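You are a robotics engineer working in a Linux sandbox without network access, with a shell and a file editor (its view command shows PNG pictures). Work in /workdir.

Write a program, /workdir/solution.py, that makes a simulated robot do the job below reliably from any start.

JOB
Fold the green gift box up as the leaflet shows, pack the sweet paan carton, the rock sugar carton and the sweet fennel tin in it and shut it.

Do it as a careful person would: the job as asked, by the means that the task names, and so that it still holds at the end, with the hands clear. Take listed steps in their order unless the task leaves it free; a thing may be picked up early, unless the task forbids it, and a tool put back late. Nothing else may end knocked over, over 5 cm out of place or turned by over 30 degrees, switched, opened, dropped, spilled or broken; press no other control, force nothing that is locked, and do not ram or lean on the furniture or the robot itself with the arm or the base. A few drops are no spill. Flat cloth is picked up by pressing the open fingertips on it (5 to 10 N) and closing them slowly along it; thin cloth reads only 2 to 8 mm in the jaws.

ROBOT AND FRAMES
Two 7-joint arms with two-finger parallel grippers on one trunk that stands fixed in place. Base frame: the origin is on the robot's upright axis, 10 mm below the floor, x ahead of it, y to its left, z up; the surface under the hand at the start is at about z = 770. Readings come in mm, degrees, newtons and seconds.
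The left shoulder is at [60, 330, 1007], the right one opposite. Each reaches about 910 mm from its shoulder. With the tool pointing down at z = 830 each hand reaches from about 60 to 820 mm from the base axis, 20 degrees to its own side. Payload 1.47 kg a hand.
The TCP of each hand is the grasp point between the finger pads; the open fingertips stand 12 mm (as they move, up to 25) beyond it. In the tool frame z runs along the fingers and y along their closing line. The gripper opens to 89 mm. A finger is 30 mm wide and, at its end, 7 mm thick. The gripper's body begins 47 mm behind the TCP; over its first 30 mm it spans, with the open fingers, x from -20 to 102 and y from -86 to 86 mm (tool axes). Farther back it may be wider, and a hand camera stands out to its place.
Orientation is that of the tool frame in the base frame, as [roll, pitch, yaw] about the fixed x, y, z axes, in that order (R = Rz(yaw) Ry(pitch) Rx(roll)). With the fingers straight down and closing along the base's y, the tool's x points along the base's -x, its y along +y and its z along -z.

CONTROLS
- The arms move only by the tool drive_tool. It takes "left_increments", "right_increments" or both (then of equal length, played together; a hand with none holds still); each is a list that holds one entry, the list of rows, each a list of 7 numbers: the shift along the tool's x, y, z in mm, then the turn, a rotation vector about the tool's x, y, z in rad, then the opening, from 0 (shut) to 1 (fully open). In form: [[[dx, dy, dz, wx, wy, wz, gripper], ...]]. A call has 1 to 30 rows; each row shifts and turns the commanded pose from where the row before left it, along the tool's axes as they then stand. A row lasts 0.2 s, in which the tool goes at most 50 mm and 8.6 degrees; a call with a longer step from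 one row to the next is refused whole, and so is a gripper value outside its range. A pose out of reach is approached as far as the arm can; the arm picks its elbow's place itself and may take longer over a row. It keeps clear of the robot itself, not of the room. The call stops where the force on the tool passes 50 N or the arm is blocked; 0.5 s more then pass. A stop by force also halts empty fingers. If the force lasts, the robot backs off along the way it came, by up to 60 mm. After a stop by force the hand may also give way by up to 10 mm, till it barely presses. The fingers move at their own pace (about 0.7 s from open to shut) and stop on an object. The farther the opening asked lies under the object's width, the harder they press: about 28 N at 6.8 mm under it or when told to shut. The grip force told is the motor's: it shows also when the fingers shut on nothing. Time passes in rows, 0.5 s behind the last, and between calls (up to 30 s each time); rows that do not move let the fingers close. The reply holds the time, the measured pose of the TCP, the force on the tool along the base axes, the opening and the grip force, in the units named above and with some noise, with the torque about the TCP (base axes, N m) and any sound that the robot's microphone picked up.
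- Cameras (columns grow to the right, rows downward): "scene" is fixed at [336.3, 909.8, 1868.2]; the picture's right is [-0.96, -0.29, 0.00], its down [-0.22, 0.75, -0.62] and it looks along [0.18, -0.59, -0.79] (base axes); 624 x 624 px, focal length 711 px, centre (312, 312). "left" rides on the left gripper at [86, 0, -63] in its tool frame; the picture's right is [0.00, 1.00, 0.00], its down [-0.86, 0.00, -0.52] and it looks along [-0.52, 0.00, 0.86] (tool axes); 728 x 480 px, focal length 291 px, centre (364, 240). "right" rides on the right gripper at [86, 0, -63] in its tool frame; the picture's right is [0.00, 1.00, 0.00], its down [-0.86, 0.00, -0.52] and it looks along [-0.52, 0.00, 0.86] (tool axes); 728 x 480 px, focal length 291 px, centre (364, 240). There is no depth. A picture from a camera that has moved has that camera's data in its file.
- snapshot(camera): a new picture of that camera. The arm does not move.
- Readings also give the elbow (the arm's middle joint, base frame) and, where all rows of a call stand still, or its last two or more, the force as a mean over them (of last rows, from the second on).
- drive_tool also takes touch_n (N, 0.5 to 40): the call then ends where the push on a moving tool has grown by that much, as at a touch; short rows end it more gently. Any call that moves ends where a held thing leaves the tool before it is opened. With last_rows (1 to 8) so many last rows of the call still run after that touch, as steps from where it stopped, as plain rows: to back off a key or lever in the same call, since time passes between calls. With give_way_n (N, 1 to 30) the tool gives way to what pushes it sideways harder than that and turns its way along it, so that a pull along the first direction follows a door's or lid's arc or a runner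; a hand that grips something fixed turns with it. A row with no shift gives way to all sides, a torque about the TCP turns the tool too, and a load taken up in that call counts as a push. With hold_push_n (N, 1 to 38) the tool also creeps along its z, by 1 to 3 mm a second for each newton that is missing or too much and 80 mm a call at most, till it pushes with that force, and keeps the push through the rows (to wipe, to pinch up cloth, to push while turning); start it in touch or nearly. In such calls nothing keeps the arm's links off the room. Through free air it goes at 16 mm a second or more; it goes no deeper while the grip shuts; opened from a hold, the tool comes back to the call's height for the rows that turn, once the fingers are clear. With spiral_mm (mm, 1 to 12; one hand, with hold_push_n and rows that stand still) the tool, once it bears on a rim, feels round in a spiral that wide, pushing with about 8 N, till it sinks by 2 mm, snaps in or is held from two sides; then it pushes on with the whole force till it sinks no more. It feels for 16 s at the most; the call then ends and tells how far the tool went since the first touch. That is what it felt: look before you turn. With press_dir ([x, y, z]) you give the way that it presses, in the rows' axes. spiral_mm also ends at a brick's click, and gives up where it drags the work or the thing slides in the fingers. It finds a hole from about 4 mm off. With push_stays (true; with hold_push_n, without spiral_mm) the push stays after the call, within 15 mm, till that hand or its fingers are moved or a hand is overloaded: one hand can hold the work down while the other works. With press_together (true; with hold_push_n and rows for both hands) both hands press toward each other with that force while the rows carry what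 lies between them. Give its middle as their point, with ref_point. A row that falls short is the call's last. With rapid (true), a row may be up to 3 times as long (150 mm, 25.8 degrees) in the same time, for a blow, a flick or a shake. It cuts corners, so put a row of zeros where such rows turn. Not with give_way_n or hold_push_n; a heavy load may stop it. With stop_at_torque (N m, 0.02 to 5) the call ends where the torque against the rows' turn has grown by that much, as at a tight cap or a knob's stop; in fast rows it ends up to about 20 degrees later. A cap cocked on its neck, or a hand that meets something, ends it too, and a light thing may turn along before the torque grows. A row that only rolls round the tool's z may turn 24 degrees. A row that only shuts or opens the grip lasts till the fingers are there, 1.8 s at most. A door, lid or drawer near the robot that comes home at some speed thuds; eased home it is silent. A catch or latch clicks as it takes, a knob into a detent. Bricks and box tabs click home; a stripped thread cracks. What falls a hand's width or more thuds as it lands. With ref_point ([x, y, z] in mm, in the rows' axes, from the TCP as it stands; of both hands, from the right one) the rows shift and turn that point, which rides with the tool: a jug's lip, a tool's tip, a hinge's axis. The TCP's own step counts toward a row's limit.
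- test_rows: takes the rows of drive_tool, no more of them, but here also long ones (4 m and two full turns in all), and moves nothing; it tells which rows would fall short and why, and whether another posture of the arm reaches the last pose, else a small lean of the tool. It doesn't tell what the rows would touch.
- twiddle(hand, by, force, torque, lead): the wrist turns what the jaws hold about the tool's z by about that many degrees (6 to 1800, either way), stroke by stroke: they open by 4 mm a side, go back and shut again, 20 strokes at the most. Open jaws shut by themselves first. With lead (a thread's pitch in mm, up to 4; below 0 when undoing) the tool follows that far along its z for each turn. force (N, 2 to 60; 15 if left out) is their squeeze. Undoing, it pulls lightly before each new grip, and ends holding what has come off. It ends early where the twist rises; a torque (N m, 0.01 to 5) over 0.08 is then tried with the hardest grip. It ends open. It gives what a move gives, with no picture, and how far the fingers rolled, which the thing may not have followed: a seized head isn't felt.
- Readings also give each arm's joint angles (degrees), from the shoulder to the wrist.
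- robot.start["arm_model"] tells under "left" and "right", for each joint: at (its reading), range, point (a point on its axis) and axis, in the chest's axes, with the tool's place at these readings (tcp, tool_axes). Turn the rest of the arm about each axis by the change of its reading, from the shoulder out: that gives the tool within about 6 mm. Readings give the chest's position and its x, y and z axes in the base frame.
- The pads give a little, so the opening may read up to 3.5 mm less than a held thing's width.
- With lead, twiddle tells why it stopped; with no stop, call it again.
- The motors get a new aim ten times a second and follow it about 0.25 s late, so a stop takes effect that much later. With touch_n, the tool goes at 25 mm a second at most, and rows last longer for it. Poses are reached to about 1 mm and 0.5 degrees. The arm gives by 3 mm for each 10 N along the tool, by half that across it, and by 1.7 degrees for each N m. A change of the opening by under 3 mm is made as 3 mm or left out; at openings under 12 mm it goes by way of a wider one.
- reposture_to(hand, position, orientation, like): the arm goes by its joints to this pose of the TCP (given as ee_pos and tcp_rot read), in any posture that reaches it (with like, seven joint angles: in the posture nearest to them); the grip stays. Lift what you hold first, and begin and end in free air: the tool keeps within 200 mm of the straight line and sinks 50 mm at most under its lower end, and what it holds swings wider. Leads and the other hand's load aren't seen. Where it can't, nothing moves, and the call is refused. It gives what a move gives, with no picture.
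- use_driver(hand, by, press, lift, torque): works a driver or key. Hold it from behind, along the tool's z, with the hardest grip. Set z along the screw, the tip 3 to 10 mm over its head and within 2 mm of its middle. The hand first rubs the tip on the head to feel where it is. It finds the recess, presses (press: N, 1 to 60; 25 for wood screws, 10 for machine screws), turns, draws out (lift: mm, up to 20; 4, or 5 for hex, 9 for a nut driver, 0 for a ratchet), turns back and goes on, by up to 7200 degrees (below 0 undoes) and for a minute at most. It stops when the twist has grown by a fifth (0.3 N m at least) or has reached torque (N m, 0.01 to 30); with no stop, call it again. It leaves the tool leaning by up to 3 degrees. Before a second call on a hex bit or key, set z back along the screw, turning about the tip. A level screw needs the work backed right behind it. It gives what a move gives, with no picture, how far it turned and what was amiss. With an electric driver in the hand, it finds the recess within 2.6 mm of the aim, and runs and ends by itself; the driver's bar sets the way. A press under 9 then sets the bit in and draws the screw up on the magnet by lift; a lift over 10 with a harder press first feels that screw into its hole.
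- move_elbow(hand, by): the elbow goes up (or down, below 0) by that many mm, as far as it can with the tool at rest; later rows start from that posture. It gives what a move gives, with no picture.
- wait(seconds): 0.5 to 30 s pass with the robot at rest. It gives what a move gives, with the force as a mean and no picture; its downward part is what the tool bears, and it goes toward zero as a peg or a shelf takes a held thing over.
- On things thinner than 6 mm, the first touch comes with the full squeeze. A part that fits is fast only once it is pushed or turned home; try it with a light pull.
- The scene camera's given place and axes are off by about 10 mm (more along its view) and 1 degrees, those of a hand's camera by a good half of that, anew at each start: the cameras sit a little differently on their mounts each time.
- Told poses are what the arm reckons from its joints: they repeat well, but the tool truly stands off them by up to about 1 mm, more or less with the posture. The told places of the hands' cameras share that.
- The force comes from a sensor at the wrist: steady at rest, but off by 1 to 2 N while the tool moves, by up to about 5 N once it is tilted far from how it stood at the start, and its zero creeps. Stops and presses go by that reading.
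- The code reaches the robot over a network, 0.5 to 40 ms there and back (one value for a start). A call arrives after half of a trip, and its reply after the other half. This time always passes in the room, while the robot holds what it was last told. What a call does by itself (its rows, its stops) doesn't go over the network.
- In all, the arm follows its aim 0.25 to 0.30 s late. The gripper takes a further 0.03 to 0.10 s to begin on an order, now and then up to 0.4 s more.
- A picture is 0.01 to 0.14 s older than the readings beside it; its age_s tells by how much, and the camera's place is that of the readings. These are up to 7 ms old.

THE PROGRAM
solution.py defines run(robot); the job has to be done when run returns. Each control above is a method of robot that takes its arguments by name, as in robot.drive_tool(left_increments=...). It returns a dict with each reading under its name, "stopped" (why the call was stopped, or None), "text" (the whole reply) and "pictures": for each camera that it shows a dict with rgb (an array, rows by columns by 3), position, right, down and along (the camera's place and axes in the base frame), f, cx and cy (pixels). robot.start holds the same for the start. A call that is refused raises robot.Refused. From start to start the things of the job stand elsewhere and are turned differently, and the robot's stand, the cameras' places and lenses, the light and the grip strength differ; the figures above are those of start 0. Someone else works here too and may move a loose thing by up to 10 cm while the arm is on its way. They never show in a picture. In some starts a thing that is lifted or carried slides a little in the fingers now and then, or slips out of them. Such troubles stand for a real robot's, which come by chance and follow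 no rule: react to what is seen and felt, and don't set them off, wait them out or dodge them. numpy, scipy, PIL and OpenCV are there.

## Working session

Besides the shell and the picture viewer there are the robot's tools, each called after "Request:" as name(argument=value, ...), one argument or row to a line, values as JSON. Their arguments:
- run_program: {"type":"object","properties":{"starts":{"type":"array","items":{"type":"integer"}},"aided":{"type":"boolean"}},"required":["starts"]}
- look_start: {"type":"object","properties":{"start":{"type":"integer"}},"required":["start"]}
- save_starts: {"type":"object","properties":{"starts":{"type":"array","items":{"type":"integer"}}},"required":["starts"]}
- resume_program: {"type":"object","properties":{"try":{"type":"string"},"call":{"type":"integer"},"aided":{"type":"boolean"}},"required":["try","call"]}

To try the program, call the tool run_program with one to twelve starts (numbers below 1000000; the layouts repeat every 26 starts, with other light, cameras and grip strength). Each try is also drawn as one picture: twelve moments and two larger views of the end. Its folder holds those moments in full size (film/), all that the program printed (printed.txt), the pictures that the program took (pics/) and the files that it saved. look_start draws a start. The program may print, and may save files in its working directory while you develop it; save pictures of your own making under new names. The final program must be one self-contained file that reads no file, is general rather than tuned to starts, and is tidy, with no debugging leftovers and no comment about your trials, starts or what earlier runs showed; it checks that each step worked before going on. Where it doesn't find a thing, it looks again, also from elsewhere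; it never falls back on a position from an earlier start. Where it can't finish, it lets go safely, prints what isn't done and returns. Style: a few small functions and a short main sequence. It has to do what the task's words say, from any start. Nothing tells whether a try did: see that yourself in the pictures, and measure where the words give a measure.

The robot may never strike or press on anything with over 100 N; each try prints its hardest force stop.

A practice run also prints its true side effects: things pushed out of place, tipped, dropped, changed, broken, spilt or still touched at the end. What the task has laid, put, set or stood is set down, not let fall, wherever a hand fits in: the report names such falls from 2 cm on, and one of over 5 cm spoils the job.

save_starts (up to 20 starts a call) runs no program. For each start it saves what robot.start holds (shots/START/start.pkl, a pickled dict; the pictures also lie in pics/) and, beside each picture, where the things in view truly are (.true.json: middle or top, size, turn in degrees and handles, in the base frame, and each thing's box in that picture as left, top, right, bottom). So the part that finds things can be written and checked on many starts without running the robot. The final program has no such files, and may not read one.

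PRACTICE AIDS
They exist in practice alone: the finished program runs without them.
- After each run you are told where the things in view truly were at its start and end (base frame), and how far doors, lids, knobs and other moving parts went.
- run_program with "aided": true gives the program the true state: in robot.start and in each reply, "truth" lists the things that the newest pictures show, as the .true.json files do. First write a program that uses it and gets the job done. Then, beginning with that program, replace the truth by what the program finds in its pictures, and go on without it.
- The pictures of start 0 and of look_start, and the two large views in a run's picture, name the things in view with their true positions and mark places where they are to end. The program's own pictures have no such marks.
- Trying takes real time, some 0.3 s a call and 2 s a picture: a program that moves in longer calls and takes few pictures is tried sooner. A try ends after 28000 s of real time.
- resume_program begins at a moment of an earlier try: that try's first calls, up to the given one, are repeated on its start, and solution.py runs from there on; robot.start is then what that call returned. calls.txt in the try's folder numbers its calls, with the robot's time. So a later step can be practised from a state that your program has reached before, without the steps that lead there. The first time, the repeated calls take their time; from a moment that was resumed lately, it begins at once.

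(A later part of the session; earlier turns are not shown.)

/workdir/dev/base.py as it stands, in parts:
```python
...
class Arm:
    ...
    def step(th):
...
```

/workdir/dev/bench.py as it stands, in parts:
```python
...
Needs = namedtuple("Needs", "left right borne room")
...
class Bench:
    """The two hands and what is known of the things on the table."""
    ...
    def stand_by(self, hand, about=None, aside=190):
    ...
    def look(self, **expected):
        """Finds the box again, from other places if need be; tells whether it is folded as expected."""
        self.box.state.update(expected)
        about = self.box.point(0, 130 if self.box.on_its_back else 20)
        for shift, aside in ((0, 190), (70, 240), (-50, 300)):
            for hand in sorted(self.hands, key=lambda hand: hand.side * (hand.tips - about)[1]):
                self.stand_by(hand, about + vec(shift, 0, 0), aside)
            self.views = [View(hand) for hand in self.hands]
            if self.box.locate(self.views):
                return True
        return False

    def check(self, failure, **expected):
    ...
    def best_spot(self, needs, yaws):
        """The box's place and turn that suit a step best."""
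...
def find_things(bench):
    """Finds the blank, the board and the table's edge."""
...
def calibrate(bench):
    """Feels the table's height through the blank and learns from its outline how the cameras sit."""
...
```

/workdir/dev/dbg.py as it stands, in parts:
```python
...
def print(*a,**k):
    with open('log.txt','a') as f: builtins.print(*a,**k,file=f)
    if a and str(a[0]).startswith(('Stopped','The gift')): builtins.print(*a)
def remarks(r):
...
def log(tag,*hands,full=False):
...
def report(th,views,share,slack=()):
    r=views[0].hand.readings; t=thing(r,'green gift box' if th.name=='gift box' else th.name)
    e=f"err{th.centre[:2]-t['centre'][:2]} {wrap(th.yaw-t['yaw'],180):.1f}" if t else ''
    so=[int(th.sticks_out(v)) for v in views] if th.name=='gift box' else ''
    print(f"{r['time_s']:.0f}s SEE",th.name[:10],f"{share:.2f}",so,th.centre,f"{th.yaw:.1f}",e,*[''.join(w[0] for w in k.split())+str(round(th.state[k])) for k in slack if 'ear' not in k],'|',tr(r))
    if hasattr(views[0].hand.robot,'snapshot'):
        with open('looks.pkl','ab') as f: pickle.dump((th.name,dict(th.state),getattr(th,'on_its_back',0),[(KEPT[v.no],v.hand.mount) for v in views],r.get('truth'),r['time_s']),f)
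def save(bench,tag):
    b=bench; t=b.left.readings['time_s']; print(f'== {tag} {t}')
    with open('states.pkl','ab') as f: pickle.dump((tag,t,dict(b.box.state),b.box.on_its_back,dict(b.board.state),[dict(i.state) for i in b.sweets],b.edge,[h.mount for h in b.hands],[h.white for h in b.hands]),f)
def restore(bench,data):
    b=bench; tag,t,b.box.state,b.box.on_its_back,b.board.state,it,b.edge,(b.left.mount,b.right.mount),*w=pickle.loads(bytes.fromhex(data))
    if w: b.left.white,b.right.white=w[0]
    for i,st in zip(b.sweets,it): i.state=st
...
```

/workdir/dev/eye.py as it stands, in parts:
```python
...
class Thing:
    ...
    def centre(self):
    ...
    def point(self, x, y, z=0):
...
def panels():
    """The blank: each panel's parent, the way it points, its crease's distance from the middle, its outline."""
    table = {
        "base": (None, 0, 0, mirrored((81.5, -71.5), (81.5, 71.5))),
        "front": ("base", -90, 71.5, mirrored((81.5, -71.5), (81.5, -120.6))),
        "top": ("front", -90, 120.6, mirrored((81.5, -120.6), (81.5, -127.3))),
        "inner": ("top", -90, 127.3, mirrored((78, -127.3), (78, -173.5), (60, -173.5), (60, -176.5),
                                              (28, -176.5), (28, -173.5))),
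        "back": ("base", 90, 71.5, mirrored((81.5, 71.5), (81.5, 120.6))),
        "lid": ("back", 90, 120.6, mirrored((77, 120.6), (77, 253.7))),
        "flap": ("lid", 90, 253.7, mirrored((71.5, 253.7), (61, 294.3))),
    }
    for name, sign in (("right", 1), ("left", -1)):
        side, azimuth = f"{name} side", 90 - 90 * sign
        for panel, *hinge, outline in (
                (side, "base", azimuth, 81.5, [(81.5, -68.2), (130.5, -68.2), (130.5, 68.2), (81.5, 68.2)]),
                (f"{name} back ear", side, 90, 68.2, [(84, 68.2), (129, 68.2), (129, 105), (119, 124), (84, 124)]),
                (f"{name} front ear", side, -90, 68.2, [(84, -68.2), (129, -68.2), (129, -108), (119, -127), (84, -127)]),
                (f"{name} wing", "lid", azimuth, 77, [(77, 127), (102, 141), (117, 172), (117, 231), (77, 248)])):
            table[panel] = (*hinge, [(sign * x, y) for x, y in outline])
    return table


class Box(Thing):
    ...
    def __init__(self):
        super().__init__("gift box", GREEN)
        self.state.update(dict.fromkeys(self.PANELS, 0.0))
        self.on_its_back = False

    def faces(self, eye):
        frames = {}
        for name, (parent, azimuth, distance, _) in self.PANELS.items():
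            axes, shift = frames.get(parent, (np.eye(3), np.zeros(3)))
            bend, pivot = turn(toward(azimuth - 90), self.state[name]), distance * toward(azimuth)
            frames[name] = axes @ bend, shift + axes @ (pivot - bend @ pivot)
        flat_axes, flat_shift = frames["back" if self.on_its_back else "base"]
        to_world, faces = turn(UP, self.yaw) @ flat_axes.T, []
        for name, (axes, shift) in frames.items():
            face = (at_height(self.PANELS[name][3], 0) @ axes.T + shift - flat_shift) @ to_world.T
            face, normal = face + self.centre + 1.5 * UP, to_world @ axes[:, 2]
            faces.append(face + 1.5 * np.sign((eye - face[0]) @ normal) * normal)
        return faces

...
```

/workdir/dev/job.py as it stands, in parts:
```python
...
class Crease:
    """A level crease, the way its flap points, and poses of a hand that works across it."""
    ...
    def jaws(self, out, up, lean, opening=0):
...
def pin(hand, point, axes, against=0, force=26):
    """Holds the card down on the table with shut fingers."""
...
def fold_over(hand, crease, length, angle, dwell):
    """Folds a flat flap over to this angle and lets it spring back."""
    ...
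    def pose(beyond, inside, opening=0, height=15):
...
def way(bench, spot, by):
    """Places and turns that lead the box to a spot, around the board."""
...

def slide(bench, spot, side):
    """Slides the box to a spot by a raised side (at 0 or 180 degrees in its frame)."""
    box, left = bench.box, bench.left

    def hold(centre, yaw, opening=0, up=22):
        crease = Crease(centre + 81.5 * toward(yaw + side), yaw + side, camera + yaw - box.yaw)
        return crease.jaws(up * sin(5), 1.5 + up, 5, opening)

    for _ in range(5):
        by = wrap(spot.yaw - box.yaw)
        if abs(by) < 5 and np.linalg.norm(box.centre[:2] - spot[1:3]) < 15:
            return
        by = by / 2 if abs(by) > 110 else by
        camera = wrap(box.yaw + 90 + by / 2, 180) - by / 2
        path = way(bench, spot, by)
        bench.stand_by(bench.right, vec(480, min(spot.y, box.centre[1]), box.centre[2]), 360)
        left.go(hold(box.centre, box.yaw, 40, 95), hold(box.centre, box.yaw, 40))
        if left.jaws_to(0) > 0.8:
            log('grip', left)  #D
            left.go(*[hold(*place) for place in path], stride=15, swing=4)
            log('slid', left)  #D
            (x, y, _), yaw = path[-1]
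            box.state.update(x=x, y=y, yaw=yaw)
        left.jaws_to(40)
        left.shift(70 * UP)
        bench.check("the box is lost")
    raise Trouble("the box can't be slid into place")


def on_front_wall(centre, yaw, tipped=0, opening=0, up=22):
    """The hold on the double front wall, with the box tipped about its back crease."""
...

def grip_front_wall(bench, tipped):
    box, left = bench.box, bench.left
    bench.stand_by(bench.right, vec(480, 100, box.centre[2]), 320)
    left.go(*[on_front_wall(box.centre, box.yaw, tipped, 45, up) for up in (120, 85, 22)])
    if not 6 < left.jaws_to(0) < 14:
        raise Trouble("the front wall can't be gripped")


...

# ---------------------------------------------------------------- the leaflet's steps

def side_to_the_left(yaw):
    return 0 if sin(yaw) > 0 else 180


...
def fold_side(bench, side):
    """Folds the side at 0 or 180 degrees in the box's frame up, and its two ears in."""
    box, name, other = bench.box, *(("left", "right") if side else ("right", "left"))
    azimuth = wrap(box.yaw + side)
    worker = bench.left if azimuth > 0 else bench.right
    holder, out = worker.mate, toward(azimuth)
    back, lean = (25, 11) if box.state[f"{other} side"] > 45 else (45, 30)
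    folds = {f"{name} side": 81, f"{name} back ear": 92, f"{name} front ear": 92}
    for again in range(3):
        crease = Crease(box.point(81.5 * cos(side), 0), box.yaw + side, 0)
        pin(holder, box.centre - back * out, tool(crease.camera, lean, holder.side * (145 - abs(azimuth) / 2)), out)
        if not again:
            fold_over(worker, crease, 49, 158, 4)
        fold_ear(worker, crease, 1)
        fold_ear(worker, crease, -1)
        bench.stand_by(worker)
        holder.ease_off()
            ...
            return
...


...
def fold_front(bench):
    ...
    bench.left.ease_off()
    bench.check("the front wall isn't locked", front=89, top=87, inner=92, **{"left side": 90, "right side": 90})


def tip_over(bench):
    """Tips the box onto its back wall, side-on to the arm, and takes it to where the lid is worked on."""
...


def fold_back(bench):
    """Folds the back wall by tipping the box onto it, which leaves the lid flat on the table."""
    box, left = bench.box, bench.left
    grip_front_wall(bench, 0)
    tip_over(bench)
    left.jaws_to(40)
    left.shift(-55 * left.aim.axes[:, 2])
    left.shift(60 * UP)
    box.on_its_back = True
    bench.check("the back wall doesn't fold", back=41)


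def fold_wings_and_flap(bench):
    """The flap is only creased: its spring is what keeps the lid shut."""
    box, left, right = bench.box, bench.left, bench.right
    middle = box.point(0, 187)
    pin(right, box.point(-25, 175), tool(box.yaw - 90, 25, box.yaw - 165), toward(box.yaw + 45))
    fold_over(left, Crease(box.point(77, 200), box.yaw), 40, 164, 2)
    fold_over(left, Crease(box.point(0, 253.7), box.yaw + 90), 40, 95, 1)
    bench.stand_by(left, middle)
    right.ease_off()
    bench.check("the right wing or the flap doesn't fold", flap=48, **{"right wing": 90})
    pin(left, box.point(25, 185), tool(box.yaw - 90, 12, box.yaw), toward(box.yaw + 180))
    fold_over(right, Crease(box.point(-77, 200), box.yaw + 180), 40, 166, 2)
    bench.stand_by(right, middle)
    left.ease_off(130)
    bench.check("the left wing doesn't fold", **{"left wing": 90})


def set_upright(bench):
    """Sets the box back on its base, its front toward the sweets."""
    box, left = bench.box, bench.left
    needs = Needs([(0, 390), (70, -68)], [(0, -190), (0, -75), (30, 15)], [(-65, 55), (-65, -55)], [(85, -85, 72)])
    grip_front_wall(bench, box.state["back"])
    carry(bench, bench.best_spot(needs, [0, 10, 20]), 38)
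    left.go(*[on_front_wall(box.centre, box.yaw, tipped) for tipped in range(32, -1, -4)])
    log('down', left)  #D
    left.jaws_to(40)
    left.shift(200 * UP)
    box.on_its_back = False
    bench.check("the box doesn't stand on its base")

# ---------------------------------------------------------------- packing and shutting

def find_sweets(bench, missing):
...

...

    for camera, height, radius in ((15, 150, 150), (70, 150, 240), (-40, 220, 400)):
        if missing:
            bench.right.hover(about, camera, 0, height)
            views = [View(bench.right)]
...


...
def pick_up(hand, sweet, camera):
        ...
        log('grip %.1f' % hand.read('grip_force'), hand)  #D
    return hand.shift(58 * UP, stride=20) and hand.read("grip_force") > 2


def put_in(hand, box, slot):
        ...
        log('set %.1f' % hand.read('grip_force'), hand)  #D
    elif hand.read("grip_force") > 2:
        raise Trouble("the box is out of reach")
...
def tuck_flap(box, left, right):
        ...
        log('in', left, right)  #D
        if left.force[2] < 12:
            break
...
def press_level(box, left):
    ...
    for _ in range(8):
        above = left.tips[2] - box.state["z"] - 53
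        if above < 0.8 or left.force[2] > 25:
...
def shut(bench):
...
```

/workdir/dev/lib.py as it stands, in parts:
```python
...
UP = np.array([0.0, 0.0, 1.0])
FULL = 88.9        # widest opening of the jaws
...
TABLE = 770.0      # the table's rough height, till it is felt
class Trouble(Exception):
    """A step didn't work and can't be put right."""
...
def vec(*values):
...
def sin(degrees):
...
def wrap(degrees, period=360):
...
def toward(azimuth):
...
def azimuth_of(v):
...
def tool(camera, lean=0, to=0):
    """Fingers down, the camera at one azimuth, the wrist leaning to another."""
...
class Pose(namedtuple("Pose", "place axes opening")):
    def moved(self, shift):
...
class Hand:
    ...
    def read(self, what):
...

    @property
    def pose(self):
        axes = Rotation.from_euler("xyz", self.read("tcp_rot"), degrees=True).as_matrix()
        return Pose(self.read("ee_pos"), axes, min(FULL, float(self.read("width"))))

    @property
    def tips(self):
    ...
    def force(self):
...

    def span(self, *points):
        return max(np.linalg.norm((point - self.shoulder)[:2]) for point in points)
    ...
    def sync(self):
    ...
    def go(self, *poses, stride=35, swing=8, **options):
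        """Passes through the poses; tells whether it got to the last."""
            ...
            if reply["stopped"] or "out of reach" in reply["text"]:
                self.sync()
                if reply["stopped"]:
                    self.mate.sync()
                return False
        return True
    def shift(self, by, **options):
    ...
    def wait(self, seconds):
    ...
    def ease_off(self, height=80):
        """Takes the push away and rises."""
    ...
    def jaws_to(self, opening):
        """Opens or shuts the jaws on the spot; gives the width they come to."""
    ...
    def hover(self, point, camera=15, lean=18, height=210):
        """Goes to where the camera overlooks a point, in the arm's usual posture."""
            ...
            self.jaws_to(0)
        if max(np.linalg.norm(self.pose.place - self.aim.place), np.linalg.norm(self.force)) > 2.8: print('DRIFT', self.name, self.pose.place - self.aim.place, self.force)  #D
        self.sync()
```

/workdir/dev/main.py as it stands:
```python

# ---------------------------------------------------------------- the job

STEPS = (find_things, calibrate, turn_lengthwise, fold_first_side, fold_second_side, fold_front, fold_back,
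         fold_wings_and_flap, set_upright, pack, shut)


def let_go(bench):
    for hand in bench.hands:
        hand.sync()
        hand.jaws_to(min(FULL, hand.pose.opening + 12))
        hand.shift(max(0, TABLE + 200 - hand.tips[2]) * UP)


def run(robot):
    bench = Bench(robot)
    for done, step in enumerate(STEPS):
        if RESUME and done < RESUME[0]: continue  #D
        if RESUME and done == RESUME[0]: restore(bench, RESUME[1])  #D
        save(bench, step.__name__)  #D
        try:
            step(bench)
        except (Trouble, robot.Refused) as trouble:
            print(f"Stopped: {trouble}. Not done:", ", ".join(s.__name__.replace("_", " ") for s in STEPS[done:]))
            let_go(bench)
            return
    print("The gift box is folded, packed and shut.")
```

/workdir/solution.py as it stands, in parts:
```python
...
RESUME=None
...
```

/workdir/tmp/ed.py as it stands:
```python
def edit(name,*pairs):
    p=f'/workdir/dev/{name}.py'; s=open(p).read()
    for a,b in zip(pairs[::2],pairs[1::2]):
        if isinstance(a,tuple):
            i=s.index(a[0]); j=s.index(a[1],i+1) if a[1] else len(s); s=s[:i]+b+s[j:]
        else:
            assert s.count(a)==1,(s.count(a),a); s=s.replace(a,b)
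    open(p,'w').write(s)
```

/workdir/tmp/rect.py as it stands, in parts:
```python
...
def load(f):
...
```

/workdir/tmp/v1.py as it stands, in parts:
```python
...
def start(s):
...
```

```bash
cd /workdir && for d in runs/055_*; do echo $d; grep -A1 -E "s (tipped|moved|down) " $d/log.txt | grep -v "^--" | sed 's/  */ /g' | cut -c1-150; done; ./lg 55 31 "== fold_back" 30
```

```text
runs/055_start30
348s tipped l[475.6 258.6 906.8] F[ 1. -1.5 2.1] w9.5 Bwall:89 Fwall:90 [479, 240, 839] y15 t89 in:91 top:89
[ -42.2 62. 23.2 95.3 -126.1 -87. 121.4]
353s moved l[602.3 147.4 883.9] F[ 1.5 -0.4 -0.9] w9.5 Bwall:47 LBear:89 [579, 169, 820] y45 t47 in:92
[ -15.3 35.6 12.3 98.3 -120.6 -46.3 169.3]
473s down l[494.6 81. 788.7] F[-0.3 -0.1 2.8] w9.5 Bwall:39 Fwall:90 RBear:89 [478, 148, 767] y10 t0 in:93
481s SEE gift box 0.82 [0, 0] [476.7 146.2 765.2] 10.7 err[-1.3 -1.8] 0.7 f88 t88 i92 b39 l-1 f48 rs91 rw92 ls91 lw91 | Fwall:89 Lwing:91 top:86
runs/055_start31
345s tipped l[511.9 254.1 910.5] F[-1.1 0.4 2. ] w9.5 Bwall:89 LBear:91 [519, 236, 842] y14 t89 in:87 top:93
[ 134.4 -70.7 -143.6 82.1 -135. -83.1 134.3]
runs/055_start33
317s tipped l[475.4 258.8 901.8] F[2.5 1.6 5. ] w9.6 Bwall:89 Fwall:90 LBear:90 RBear:92 [478, 241, 833] y15 t89 in:90
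[ -30.7 59.4 8. 96.7 -117. -94.9 114.6]
322s moved l[569.4 186.9 877.3] F[1.8 0.6 2.4] w9.6 Bwall:46 [544, 209, 814] y45 t46
[ -14.7 30.9 3.9 108.2 -114.3 -50.9 158.7]
444s down l[490.4 82.9 782.3] F[-0.6 0.5 0.5] w9.6 Bwall:38 Fwall:90 [480, 151, 762] y10 t0 in:92
454s SEE gift box 0.75 [0, 0] [480.2 149.1 759.8] 9.8 err[-0.8 -0.9] -0.2 f88 t88 i92 b39 l0 f48 rs91 rw92 ls90 lw91 | Fwall:89 Lwing:89 [481, 150, 76
runs/055_start34
324s tipped l[476.5 259. 897. ] F[0.8 0. 1.8] w9.6 Bwall:88 Fwall:90 LBear:91 RBear:91 [478, 240, 828] y15 t89 in:90
[ -30.9 60.2 8.3 95.8 -117.4 -94.6 114.9]
331s moved l[609.3 154.4 873.5] F[-0.1 -0.7 0.4] w9.6 Bwall:47 [584, 174, 809] y45 t47
[ -9.3 37.3 3.5 97. -115.4 -49.9 165.6]
451s down l[491.6 81.7 779.3] F[0.3 0. 0.2] w9.6 Bwall:39 Fwall:90 [481, 150, 756] y10 t0 in:92
460s SEE gift box 0.75 [0, 0] [480.6 149.5 754.9] 9.8 err[-0.4 0.5] -0.2 f88 t88 i92 b39 l-1 f47 rs91 rw90 ls90 lw93 | Bwall:38 Fwall:89 Lwing:91 [481
runs/055_start38
356s tipped l[476.1 257.6 894.2] F[-0.9 0.3 1.6] w9.6 Bwall:89 Fwall:90 LBear:90 [482, 238, 825] y15 t89 in:91 lid:0 top:90
[ 80.4 -101.6 -102.1 125.2 -14.7 62.7 -3.2]
362s moved l[643.2 203.4 869.6] F[-0.1 0.7 -0.2] w9.6 Bwall:46 RBear:89 [617, 221, 806] y54 t47
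[ 113.4 -50.1 -107.6 126.9 -15.1 10.6 49.7]
477s down l[492. 81.4 774.3] F[-0.2 0.7 0.2] w9.6 Bwall:38 Fwall:90 [482, 150, 754] y10 t0 in:92
485s SEE gift box 0.88 [0, 0] [482.3 147.9 752. ] 9.9 err[ 0.3 -1.1] -0.1 f88 t88 i92 b38 l0 f50 rs89 rw91 ls90 lw94 | Fwall:89 Lwing:91 [482, 149, 75
runs/055_start39
338s tipped l[475.6 258.4 910.6] F[0.3 0.9 3.3] w9.5 Bwall:89 Fwall:90 LBear:91 [481, 239, 842] y15 t89 in:91
[-77.9 46.9 55.5 123.2 43.5 77.5 -47.7]
344s moved l[550.1 206.6 887.5] F[1. 0.7 0.6] w9.5 Bwall:47 [528, 229, 823] y45 t47
[-67.3 7. 67.3 135.2 66.9 40.9 -15.2]
462s down l[429.3 133.4 791.1] F[0.1 0.7 0.2] w9.5 Bwall:39 Fwall:90 [417, 201, 771] y10 t0 in:92
470s SEE gift box 0.81 [0, 0] [417.2 198.1 769. ] 10.3 err[ 1.2 -1.9] 0.3 f90 t88 i92 b39 l0 f47 rs91 rw91 ls91 lw92 | Fwall:89 Lwing:90 [416, 200, 77
runs/055_start41
390s tipped l[475.9 258.5 898. ] F[-0.7 0.6 3.4] w9.6 Bwall:89 Fwall:90 LBear:90 [481, 241, 829] y14 t89 in:87 top:93
[ -40.9 62.5 21.4 94.8 -125.7 -87.3 120.5]
396s moved l[618.6 162.9 873.7] F[-0.7 -0.3 0.7] w9.6 Bwall:47 RBear:89 [596, 186, 810] y45 t47
[ -14.3 39.1 9.5 93.6 -120.6 -48.2 169.1]
514s down l[492.7 82.1 778.1] F[-0.8 0.3 -0.2] w9.6 Bwall:38 Fwall:90 [481, 150, 760] y10 t0 in:89
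522s SEE gift box 0.72 [0, 0] [482.2 146.6 756.1] 9.7 err[ 1.2 -1.4] -0.3 f91 t88 i92 b38 l0 f47 rs90 rw90 ls90 lw91 | Fwall:89 Lwing:90 [481, 148, 75
runs/055_start42
349s tipped l[476.1 259.4 893.8] F[-1.2 1.4 3.5] w9.6 Bwall:89 Fwall:90 LBear:90 [480, 242, 825] y15 t89 in:90
[ -39.2 63.1 19.2 94.2 -124.4 -88.7 119.3]
354s moved l[590.2 183.2 868.8] F[-0.2 0.8 -0.5] w9.6 Bwall:47 RBear:89 [566, 206, 806] y45 t47
[ -17.5 35.2 8.9 102.3 -117.9 -48.7 162.5]
477s down l[458.3 89.9 773.5] F[ 0. 0.8 -0.3] w9.6 Bwall:38 Fwall:90 [442, 157, 754] y11 t0 in:92
485s SEE gift box 0.78 [0, 0] [442.5 155. 751.2] 10.5 err[ 0.5 -2. ] 0.5 f91 t88 i92 b38 l-1 f47 rs90 rw92 ls90 lw91 | Fwall:89 Lwing:91 [442, 157, 75
runs/055_start44
322s tipped l[476.1 258.7 901.4] F[-0.4 0.1 2.9] w9.5 Bwall:89 Fwall:90 LBear:92 RBear:91 [478, 240, 832] y15 t89 in:90
[ -35.6 60.5 14.4 95.5 -121. -91.3 117.6]
328s moved l[643.3 204.8 877.3] F[-0.5 -0.4 0.4] w9.5 Bwall:46 [614, 221, 813] y55 t46 top:90
[ -13. 36.8 2.8 96. -113.8 -46.5 169.5]
444s down l[494. 81.9 782.5] F[-0.9 0.3 3.5] w9.5 Bwall:38 Fwall:90 [478, 149, 761] y10 t0 in:92
452s SEE gift box 0.82 [0, 0] [477.5 148.2 759.7] 10.6 err[-0.5 -0.8] 0.6 f89 t88 i92 b39 l-1 f48 rs91 rw92 ls91 lw91 | Fwall:89 Lwing:90 flap:47 top:
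runs/055_start45
328s tipped l[479.3 258.2 901.4] F[-0.9 0.1 3.6] w9.6 Bwall:89 Fwall:90 LBear:91 [483, 240, 833] y14 t89 in:90 top:91
[ -40.7 62.5 21.6 94.1 -125.4 -87.5 121.2]
334s moved l[653.7 183.2 877.8] F[-0.1 0.1 0.6] w9.6 Bwall:47 RBear:89 [627, 201, 814] y54 t47
[ -15.3 38.8 9.8 92.3 -119.2 -42.8 175. ]
452s down l[492.2 81. 783.3] F[-1. 0.5 3.6] w9.6 Bwall:39 Fwall:90 [481, 149, 761] y10 t0 in:92
461s SEE gift box 0.74 [0, 0] [480.6 147.8 759.9] 9.9 err[ 0.6 -0.2] -0.1 f89 t88 i92 b40 l-1 f47 rs91 rw91 ls90 lw93 | Fwall:89 Lwing:90 [480, 148, 7
== fold_back 319.1
spot [222.4 536. 164. 15.] [-48.1 -231.9 -0.2 -205.3]
345s tipped l[511.9 254.1 910.5] F[-1.1 0.4 2.] w9.5 Bwall:89 LBear:91 [519, 236, 842] y14 t89 in:87 top:93
[134.4 -70.7 -143.6 82.1 -135. -83.1 134.3]
spot [272.9 664. 144. 45.] [-2. -64.3 -1.6 -85.9]
 !! ['left hand out of reach, approached as far as the arm can: row 10 (row 10: joint 3, 7 at its end (1 is at the shoulder); short by 10.0 mm and 2.0 degrees)'] 349.9 [-0.1, 0.2, 0.2] [-0.4
Stopped: the box can't be taken to its place. Not done: fold back, fold wings and flap, set upright, pack, shut
 !! ['left hand out of reach, approached as far as the arm can: row 1 (row 1: joint 3, 7 at its end (1 is at the shoulder); short by 19.0 mm and 0.0 degrees)'] 352.0 [-0.1, -0.2, 0.0] [-0.4,
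```

```bash
cd /workdir && grep -h -o "match [0-9.]* [-0-9]* [0-9]*s SEE .\{10\} [0-9.]*" runs/05[235]_*/log.txt | awk '{print $6 $7, $2, $NF}' | sort | awk '{k=$1; s[k]=s[k] " " $2 "/" $3} END {for (k in s) print k, s[k]}' | cut -c1-900; cat tmp/v6.py; python3 - <<'E'
import glob,json,pickle
t=set()
for f in sorted(glob.glob('shots/*/pics/*.true.json')+glob.glob('shots/*/*.true.json')):
    j=json.load(open(f)); j=j if isinstance(j,list) else j.get('things',j)
    for o in j:
        if any(k in o['name'] for k in('paan','sugar','fennel')): t.add((o['name'],str(o.get('tilt')),str(o.get('size'))))
print(len(glob.glob('shots/*')),t)
s=pickle.load(open(glob.glob('shots/*/start.pkl')[0],'rb')); print(s['arm_model']['left']['range'], s['arm_model']['right']['range'])
E
```

```text
sweetpaan  0.61/1.00 0.62/0.94 0.71/1.00 0.79/0.98 0.81/0.98 0.81/0.98 0.81/0.99 0.83/0.98 0.84/0.99 0.85/0.99 0.86/0.96 0.87/0.97 0.87/0.99 0.88/0.98 0.88/1.00 0.90/0.99 0.90/1.00 0.91/0.94 0.91/1.00 0.93/0.99 0.94/0.98 0.96/0.98 0.96/1.00
rocksugar  0.55/1.00 0.59/0.83 0.59/0.86 0.59/1.00 0.70/0.97 0.72/0.97 0.77/0.81 0.78/0.80 0.78/0.95 0.80/0.91 0.81/0.95 0.82/0.91 0.82/0.94 0.83/1.00 0.84/0.95 0.85/0.90 0.85/0.91 0.85/0.92 0.85/0.95 0.86/0.90 0.86/0.95 0.87/0.86 0.87/0.87 0.87/0.89 0.87/0.91 0.87/0.93 0.87/0.97 0.87/0.97 0.88/0.84 0.89/1.00 0.90/0.77 0.90/0.78 0.90/0.92 0.90/0.96 0.91/0.95 0.91/0.97 0.91/0.98 0.92/0.94
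sweetfenn  0.46/0.24 0.46/0.33 0.48/1.00 0.48/1.00 0.48/1.00 0.51/1.00 0.52/1.00 0.53/1.00 0.53/1.00 0.54/1.00 0.54/1.00 0.64/0.44 0.78/1.00 0.79/1.00 0.79/1.00 0.85/1.00 0.87/0.89 0.88/0.89 0.88/0.90 0.92/0.97 0.92/0.97 0.92/0.98 0.92/0.98 0.92/0.98 0.92/0.98 0.92/0.99 0.92/1.00 0.92/1.00 0.92/1.00 0.92/1.00 0.93/0.96 0.93/0.96 0.94/0.99 0.94/1.00 0.94/1.00 0.95/0.98 0.95/0.98 0.95/0.99 0.95/0.99 0.95/0.99 0.95/1.00 0.96/0.99 0.96/1.00 0.96/1.00 0.96/1.00 0.96/1.00 0.97/1.00 0.97/1.00 0.97/1.00
exec(open('tmp/v5.py').read().split("\nif __name__")[0]); exec(open('dev/bench.py').read())
ims=[]
for d in sys.argv[1:]:
    for lk in looks(d):
        if 'carton' not in lk[0] and 'tin' not in lk[0]: continue
        r,hs,_,_=start(0); b=Bench(r); s=next(s for s in b.sweets if s.name==lk[0]); s.state=dict(lk[1]); v=views_of(d,lk)[0]
        c=v.project(s.centre).astype(int); c=np.clip(c,90,[728-90,480-90])
        im=v.rgb.copy(); m=(s.mask(v)[...,None]*np.uint8([255,255,255])).copy(); draw(m,v,s,(255,0,0))
        ims.append(np.vstack([x[c[1]-90:c[1]+90,c[0]-90:c[0]+90] for x in (im,m)]))
ims+=[ims[0]*0]*(-len(ims)%9)
cv2.imwrite('tmp/m.jpg',np.vstack([np.hstack(ims[i:i+9]) for i in range(0,len(ims),9)])[...,::-1])
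26 {('steel cup of fennel seeds', '0', '[74.0, 72.0, 40.0]'), ('sweet paan carton', '0', '[90.0, 46.0, 21.0]'), ('rock sugar carton', '0', '[58.0, 42.0, 20.0]'), ('sweet fennel tin', '0', '[54.0, 54.0, 20.0]')}
[[-175.0, 175.0], [-116.0, 118.0], [-175.0, 175.0], [-3.0, 181.0], [-175.0, 175.0], [-95.0, 178.0], [-175.0, 175.0]] [[-175.0, 175.0], [-116.0, 118.0], [-175.0, 175.0], [-3.0, 181.0], [-175.0, 175.0], [-95.0, 178.0], [-175.0, 175.0]]
```

```bash
cd /workdir && grep -E -c "match 0.[45][0-9] [-0-9]* [0-9]*s SEE (sweet fenn|rock)" runs/05[235]_*/log.txt | grep -v ":0"; cat tmp/v5.py | head -40
```

```text
runs/052_start40/log.txt:2
runs/053_start37/log.txt:3
runs/055_start33/log.txt:3
runs/055_start42/log.txt:3
runs/055_start44/log.txt:2
runs/055_start45/log.txt:2
exec(open('tmp/v1.py').read().split("if __name__")[0]); import builtins,glob; P=builtins.print
from PIL import Image
def pic(f):
    p=json.load(open(f[:-4]+'.json')); p['rgb']=np.array(Image.open(f).convert('RGB')); return p
def looks(d):
    f=open(glob.glob(d+'/**/looks.pkl',recursive=True)[0],'rb'); out=[]
    while True:
        try: out.append(pickle.load(f))
        except EOFError: return out
def views_of(d,lk):
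    import copy
    r,hs,vs,T=start(int(d.split('start')[1])%26); out=[]
    idx=[(f,json.load(open(f[:-4]+'.json'))['position']) for f in sorted(glob.glob(d+'/pics/*t.png'))]
    for k,m in lk[3]:
        f=min(idx,key=lambda e:np.linalg.norm(vec(*e[1])-k['position']))[0]
        h=copy.copy(hs[k['hand']=='right']); h.mount=m; h.readings=dict(h.readings); h.readings[h.name+'_width']=k['opening']; p=pic(f); v=View(h,p); v.rgb=p['rgb']; v.file=f; out.append(v)
    return out
if __name__=='__main__':
  ims=[]
  for d in ('runs/048_start10','runs/048_start14','runs/048_start23','runs/048_start3','runs/047_start1'):
    lk=looks(d)[0]; vs=views_of(d,lk); z=lk[1]['z']
    n,dd=near_edge(vs,z); P(d,azimuth_of(n),dd)
    G=np.stack(np.meshgrid(np.arange(250,550,1.),np.arange(-200,600,1.)),-1)
    px=vs[0].project(at_height(G,z)).astype(np.float32); im=cv2.remap(vs[0].rgb,px[...,0],px[...,1],1)
    im[abs(G@n[:2]-dd)<.7]=(255,255,0); ims.append(im)
  cv2.imwrite('tmp/m.jpg',np.hstack(ims)[...,::-1])
```

```bash
cd /workdir && python3 tmp/v6.py runs/055_start33 runs/055_start42 runs/053_start37 && cat tmp/v1.py | head -30
```

```text
import sys,json,time; sys.path.insert(0,'/workdir')
src=''.join(open(f'/workdir/dev/{n}.py').read() for n in ('lib','arms','dbg','eye')); exec(src)
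class Rb: pass
def start(s):
    r=Rb(); r.start=pickle.load(open(f'shots/{s}/start.pkl','rb')); hs=setup(r)
    T={}
    for c in ('scene','left','right'): T.update({t['name']:t for t in json.load(open(f'shots/{s}/pics/000_{c}.true.json'))['things']})
    return r,hs,[View(h,r.start['pictures'][h.name]) for h in hs],T
def draw(im,v,th,col=(255,255,0),k=1):
    for f in th.faces(v.place): cv2.polylines(im,[np.round(((v.project(f)+.5)*k-.5)*16).astype(np.int32)],True,col,1,cv2.LINE_AA,4)
if __name__=='__main__':
  ims=[]
  for s in range(26):
    r,hs,vs,T=start(s); t=T['green gift box']; t0=time.time()
    b=Box(); b.state['z']=765; m=b.search(vs); sh=b.fit(vs,dict(x=30,y=30,z=10,yaw=10),hs)
    bd=Board('b',TAN,mirrored((100,-80),(100,80)),8); bd.state['z']=b.state['z']; mb=bd.search(vs); tb=T.get('sweets board')
    n,d=near_edge(vs,b.state['z'])
    print(s,f'{m:.2f} {sh:.2f} bl{b.bleed:.1f} rms{b.rms:.2f}',b.centre+1.5*UP-t['centre'],f"{wrap(b.yaw-t['yaw']):.1f}",hs[0].mount,f'bd {mb:.2f}',tb and (bd.centre[:2]-tb['centre'][:2],wrap(bd.yaw-tb['yaw'],180)).__repr__()[7:],round(azimuth_of(n)),d,f'{time.time()-t0:.0f}s')
    im=np.ascontiguousarray(r.start['pictures']['left']['rgb']); draw(im,vs[0],b); draw(im,vs[0],bd)
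    p=vs[0].project(np.array([n*d+b.state['z']*UP+k*np.cross(UP,n) for k in (-200,600)])).astype(int); cv2.line(im,tuple(p[0]),tuple(p[1]),(0,255,255),2)
    ims.append(cv2.resize(im[:330,:,::-1],None,fx=.42,fy=.42,interpolation=cv2.INTER_AREA))
  ims+=[ims[0]*0]*4
  cv2.imwrite('tmp/m.jpg',np.vstack([np.hstack(ims[i:i+5]) for i in range(0,30,5)]))
```

View /workdir/tmp/m.jpg

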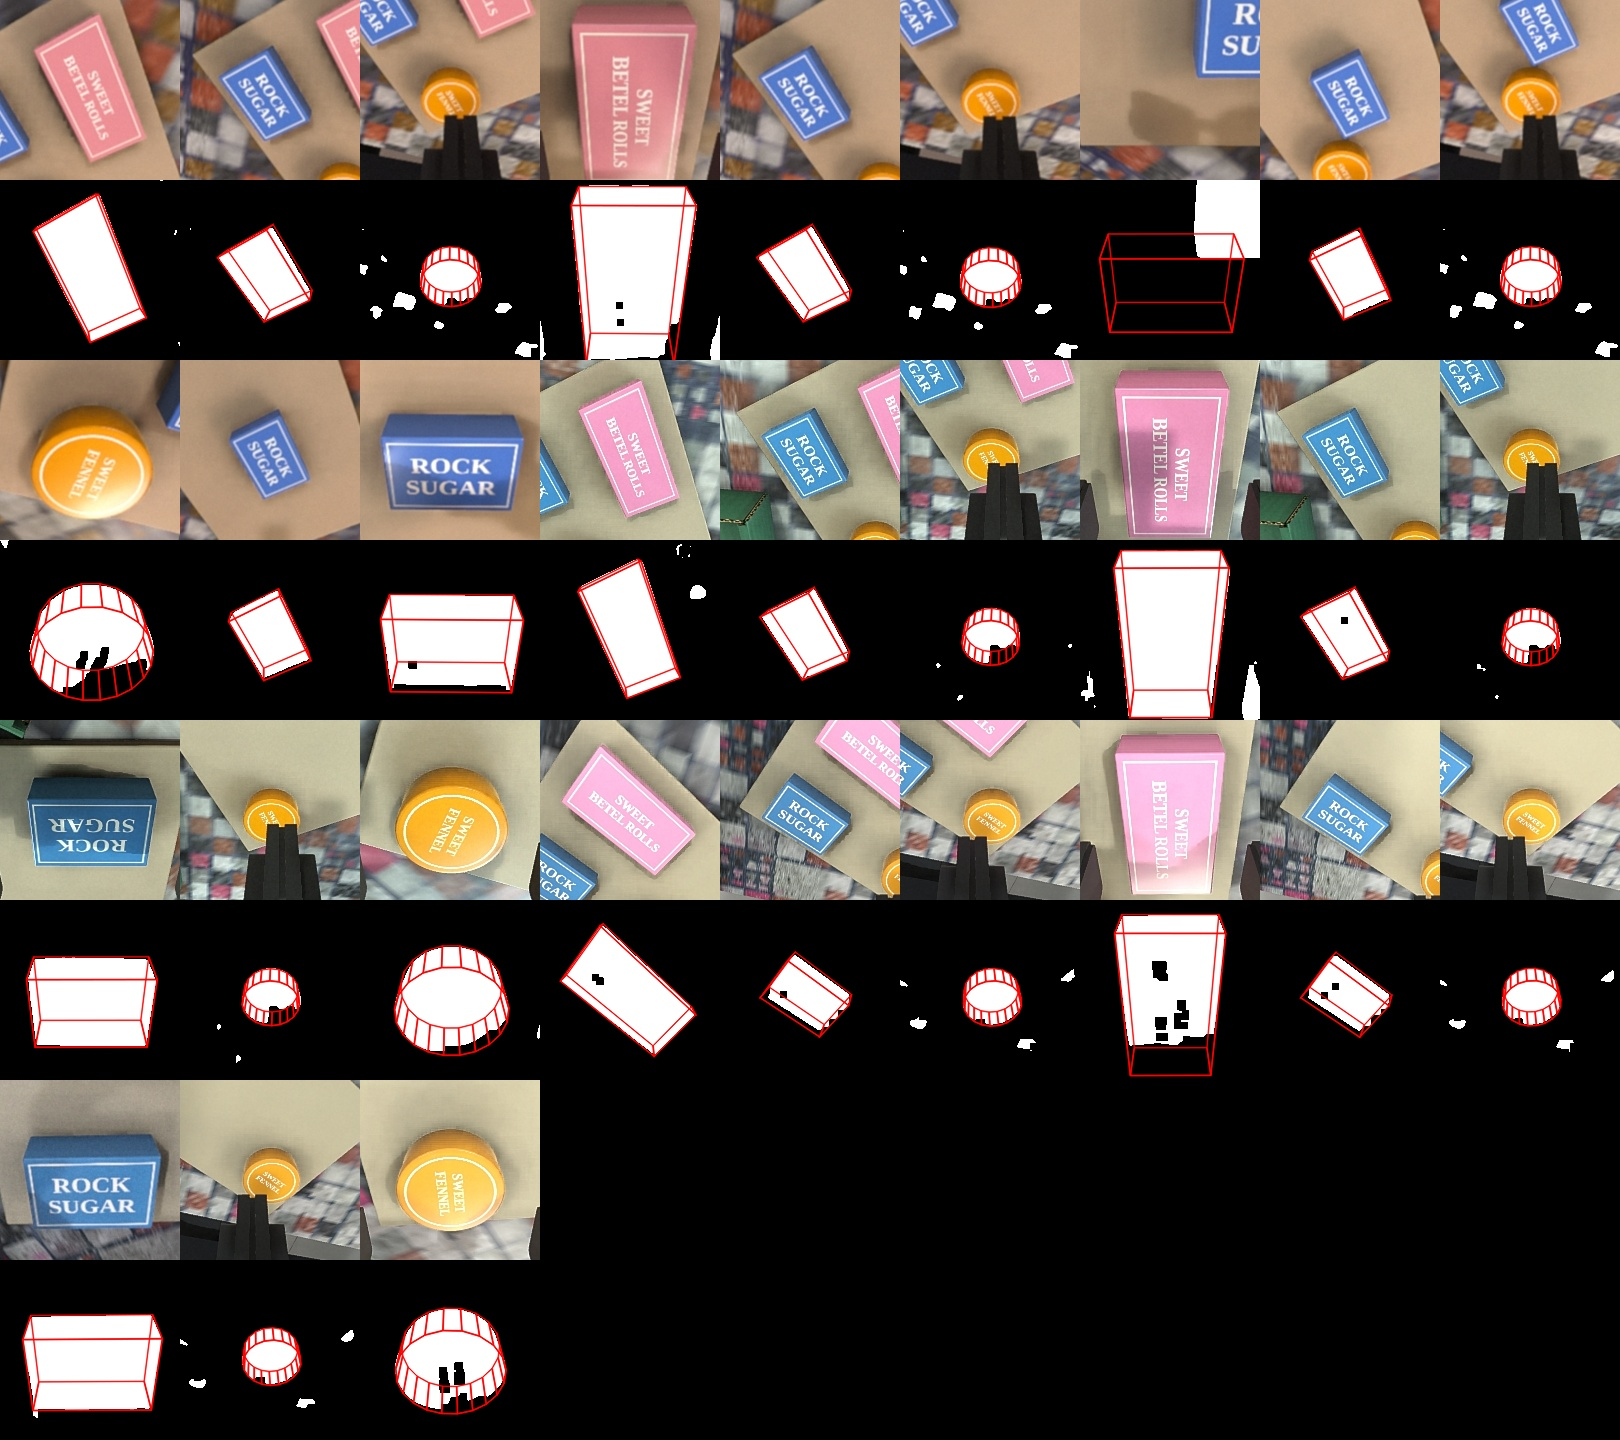

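```bash
cd /workdir/tmp && python3 - <<'E'
from ed import edit
edit('lib',
'''    def span(self, *points):''',
'''    @property
    def grips(self):
        return self.read("grip_force") > 2

    def span(self, *points):''',
'''        self.sync()


''' if False else '''        if max(np.linalg.norm(self.pose.place - self.aim.place), np.linalg.norm(self.force)) > 2.8''','''        if max(np.linalg.norm(self.pose.place - self.aim.place), np.linalg.norm(self.force)) > 3.5''')
edit('eye',
'''        self.state.update(dict.fromkeys(self.PANELS, 0.0))
        self.on_its_back = False
''','''        self.state.update(dict.fromkeys(self.PANELS, 0.0), lies_on="base")

    @property
    def folds(self):
        return {key: self.state[key] for key in (*self.PANELS, "lies_on")}

    @property
    def tipped(self):
        return self.state["back"] if self.state["lies_on"] == "back" else 0
''',
'''frames["back" if self.on_its_back else "base"]''','''frames[self.state["lies_on"]]''')
edit('bench','130 if self.box.on_its_back else 20','130 if self.box.tipped else 20')
edit('dbg',"dict(b.box.state),b.box.on_its_back,","dict(b.box.state),0,",
"tag,t,b.box.state,b.box.on_its_back,","tag,t,b.box.state,onback,",
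"    if w: b.left.white","    b.box.state.setdefault('lies_on','back' if onback else 'base')\n    if w: b.left.white",
"startswith(('Stopped','The gift'))","startswith(('Stopped','The gift','Trying'))")
edit('job',
'def slide(bench, spot, side):','def slide(bench, spot, side, lean=5):',
'crease.jaws(up * sin(5), 1.5 + up, 5, opening)','crease.jaws(up * sin(lean), 1.5 + up, lean, opening)',
('def grip_front_wall','# ---------------------------------------------------------------- the leaflet'),
'''def grip_front_wall(bench):
    box, left = bench.box, bench.left
    bench.stand_by(bench.right, vec(480, 100, box.centre[2]), 320)
    left.go(*[on_front_wall(box.centre, box.yaw, box.tipped, 45, up) for up in (120, 85, 22)])
    if not 6 < left.jaws_to(0) < 14:
        raise Trouble("the front wall can't be gripped")


def release_front_wall(left, rise):
    left.jaws_to(40)
    clear = left.aim.moved(-55 * left.aim.axes[:, 2])
    left.go(clear, clear.moved(rise * UP))


def tip(box, left, angle):
    """Tips the held box about its back crease."""
    now = np.degrees(np.arcsin(min(1, abs(left.aim.axes[2, 1]))))
    left.go(*[on_front_wall(box.centre, box.yaw, a) for a in np.linspace(now, angle, int(abs(angle - now) / 5) + 2)])
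    log('tipped', left); print(left.read('joint angles'))  #D


def carry(bench, spot, tipped):
    """Takes the tipped box to a spot by its front wall; the lid slides on the table."""
    box, left = bench.box, bench.left
    grip_front_wall(bench)
    heading = azimuth_of(on_front_wall(box.centre, box.yaw, tipped).axes[:, 0])
    path = [on_front_wall(*place, tipped) for place in way(bench, spot, wrap(spot.yaw - box.yaw))]
    arrived = left.go(*path, stride=20, swing=5)
    log('moved', left); print(left.read('joint angles'))  #D
    yaw = box.yaw + wrap(azimuth_of(left.aim.axes[:, 0]) - heading)
    x, y, _ = box.centre + left.aim.place - on_front_wall(box.centre, yaw, tipped).place
    box.state.update(x=x, y=y, yaw=yaw)
    if not arrived or left.pose.opening < 6:
        raise Trouble("the box doesn't get to its place")


''',
('def tip_over','# ---------------------------------------------------------------- packing'),
'''def fold_back(bench):
    """Folds the back wall by tipping the box onto it, side-on to the arm; the lid stays flat on the table."""
    box, left = bench.box, bench.left
    needs = Needs([(70, 355), (82, 0)], [(0, -150)], [(-80, 120), (0, 200), (-65, -55)], [(85, -75, 72), *LID_ROOM])
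    slide(bench, bench.best_spot(needs, [15]), 0, lean=0)
    grip_front_wall(bench)
    tip(box, left, 90)
    left.wait(6)
    tip(box, left, 45)
    release_front_wall(left, 60)
    bench.check("the back wall doesn't fold", back=41, lies_on="back")


def turn_lid_outward(bench):
    needs = Needs([(248, 200), (0, 425), (70, 175)], [(-136, 145), (-248, 200), (-103, 200)],
                  [(125, 200), (-125, 215), (-15, 300)], LID_ROOM)
    carry(bench, bench.best_spot(needs, [45, 55, 65, 75]), 45)
    release_front_wall(bench.left, 60)
    bench.check("the box is lost")


def fold_right_wing_and_flap(bench):
    """The flap is only creased: its spring is what keeps the lid shut."""
    box, left, right = bench.box, bench.left, bench.right
    pin(right, box.point(-25, 175), tool(box.yaw - 90, 25, box.yaw - 165), toward(box.yaw + 45))
    fold_over(left, Crease(box.point(77, 200), box.yaw), 40, 164, 2)
    fold_over(left, Crease(box.point(0, 253.7), box.yaw + 90), 40, 95, 1)
    bench.stand_by(left, box.point(0, 187))
    right.ease_off()
    bench.check("the right wing or the flap doesn't fold", flap=48, right_wing=90)


def fold_left_wing(bench):
    box, left, right = bench.box, bench.left, bench.right
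    pin(left, box.point(25, 185), tool(box.yaw - 90, 12, box.yaw), toward(box.yaw + 180))
    fold_over(right, Crease(box.point(-77, 200), box.yaw + 180), 40, 166, 2)
    bench.stand_by(right, box.point(0, 187))
    left.ease_off(130)
    bench.check("the left wing doesn't fold", left_wing=90)


def set_upright(bench):
    """Sets the box back on its base, its front toward the sweets."""
    needs = Needs([(0, 390), (70, -68)], [(0, -190), (0, -75), (30, 15)], [(-65, 55), (-65, -55)], [(85, -85, 72)])
    carry(bench, bench.best_spot(needs, [0, 10, 20]), 38)
    tip(bench.box, bench.left, 0)
    release_front_wall(bench.left, 150)
    bench.check("the box doesn't stand on its base", lies_on="base")


''',
'''def side_to_the_left(yaw):''','''LID_ROOM = [(83, 25, 295), (126, 135, 250)]


def side_to_the_left(yaw):''',
'box.state[f"{other} side"]','box.state[f"{other}_side"]',
'{f"{name} side": 81, f"{name} back ear": 92, f"{name} front ear": 92}','{f"{name}_side": 81, f"{name}_back_ear": 92, f"{name}_front_ear": 92}',
'**{"left side": 90, "right side": 90}','left_side=90, right_side=90',
'''((15, 150, 150), (70, 150, 240), (-40, 220, 400)):
        if missing:
            bench.right.hover(about, camera, 0, height)''','''((15, 175, 150), (70, 160, 240), (-40, 220, 400)):
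        if missing:
            bench.right.hover(about - 20 * toward(camera), camera, 0, height)''',
'and hand.read("grip_force") > 2','and hand.grips',
'elif hand.read("grip_force") > 2:','elif hand.grips:',
'if left.force[2] < 12:','if left.force[2] < 14:',
'box.state["z"] - 53','box.state["z"] - 53.8',
)
edit('eye','f"{name} side"','f"{name}_side"','f"{name} back ear"','f"{name}_back_ear"','f"{name} front ear"','f"{name}_front_ear"','f"{name} wing"','f"{name}_wing"')
edit('dbg',"for w in k.split())","for w in k.split('_'))",
"    b.box.state.setdefault(","    b.box.state={k.replace(' ','_'):v for k,v in b.box.state.items()}; b.box.state.setdefault(")
open('/workdir/dev/main.py','w').write('''

# ---------------------------------------------------------------- the job

STEPS = (turn_lengthwise, fold_first_side, fold_second_side, fold_front, fold_back, turn_lid_outward,
         fold_right_wing_and_flap, fold_left_wing, set_upright, pack, shut)


def let_go(bench):
    """Sets down a sweet that is held, opens the jaws and draws the hands back."""
    for hand in bench.hands:
        hand.sync()
        if hand.grips and hand.pose.opening > 16:
            hand.shift(-120 * UP, stride=4, touch_n=5)
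        hand.jaws_to(min(FULL, hand.pose.opening + 12))
        hand.shift(-50 * hand.aim.axes[:, 2])
        hand.shift(max(0, TABLE + 200 - hand.tips[2]) * UP)


def attempt(bench, step):
    """Does a step, and begins it anew if a failure has left the box folded as it was."""
    folds = bench.box.folds
    for tries_left in (2, 1, 0):
        try:
            return step(bench)
        except (Trouble, bench.left.robot.Refused) as trouble:
            let_go(bench)
            if not (tries_left and bench.look(**folds)):
                raise
            print(f"Trying again: {trouble}.")


def run(robot):
    bench, to_do = Bench(robot), list(STEPS)
    try:
        if RESUME: restore(bench, RESUME[1]); del to_do[:RESUME[0]]; globals().update(find_things=id, calibrate=id)  #D
        find_things(bench)
        calibrate(bench)
        while to_do:
            save(bench, to_do[0].__name__)  #D
            attempt(bench, to_do[0])
            del to_do[0]
        print("The gift box is folded, packed and shut.")
    except (Trouble, robot.Refused) as trouble:
        print(f"Stopped: {trouble}. Not done:", ", ".join(step.__name__.replace("_", " ") for step in to_do))
''')
E
cd /workdir && ./mk && cat tmp/p1.py
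```

```text
exec(open('tmp/v5.py').read().split("\nif __name__")[0]); exec(open('dev/bench.py').read()); exec(open('dev/job.py').read())
import os
class Got(Exception): pass
def print(*a,**k): pass
if not os.path.exists('tmp/lay.pkl'):
    L=[]
    for s in range(26):
        r,hs,vs,T=start(s); t=T['green gift box']; z=t['centre'][2]-1.5
        bd=Board('b',TAN,mirrored((100,-80),(100,80)),8); bd.state['z']=z; bd.search(vs); tb=T.get('sweets board')
        if tb: bd.state.update(x=tb['centre'][0],y=tb['centre'][1],yaw=tb['yaw'])
        n,d=near_edge(vs,z); L.append((t,bd.state,(n,d+18),[T[k]['centre'] for k in T if 'carton' in k or 'fennel tin' in k]))
    pickle.dump(L,open('tmp/lay.pkl','wb'))
L=pickle.load(open('tmp/lay.pkl','rb')); r=start(0)[0]
def stop(bench,spot,*a): raise Got(spot)
grip_front_wall=lambda *a:True; drag=slide=way=stop; Bench.stand_by=lambda *a,**k:None
for s,(t,bd,edge,its) in enumerate(L):
    b=Bench(r); b.board.state=bd; b.edge=edge; b.box.state.update(x=t['centre'][0],y=t['centre'][1],z=bd['z'],yaw=t['yaw']); o=f"{s:2} e{edge[1]}/{azimuth_of(edge[0]):.0f} "
    for st in (turn_lengthwise,fold_first_side,fold_second_side,fold_front,fold_back,set_upright):
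        try: st(b)
        except Got as g:
            sp=g.args[0]; l=SEEN[sp.strain]; b.box.state.update(x=sp.x,y=sp.y,yaw=sp.yaw)
            o+=f"|{'X' if st is turn_lengthwise else ''}{sp.x:.0f},{sp.y:.0f},{wrap(sp.yaw):.0f} "+''.join(f'{c}{v:.0f}' for c,v in zip('RNEB',l) if v>6)
            if st is turn_lengthwise: a=wrap(sp.yaw-75,180)+75; b.box.state['yaw']+=(45 if a<75 else 115)-a
    P(o, [round(min(h.span(vec(*i),b.box.point(30,33)) for h in b.hands)) for i in its])
```

```bash
cd /workdir && sed -i 's/drag=slide=way=stop/drag=slide=carry=stop/; s/fold_back,set_upright/fold_back,turn_lid_outward,set_upright/' tmp/p1.py && python3 tmp/p1.py
```

```text
Traceback (most recent call last):
  File "/workdir/tmp/p1.py", line 19, in <module>
    try: st(b)
         ~~^^^
  File "<string>", line 373, in fold_back
TypeError: stop() got an unexpected keyword argument 'lean'
```

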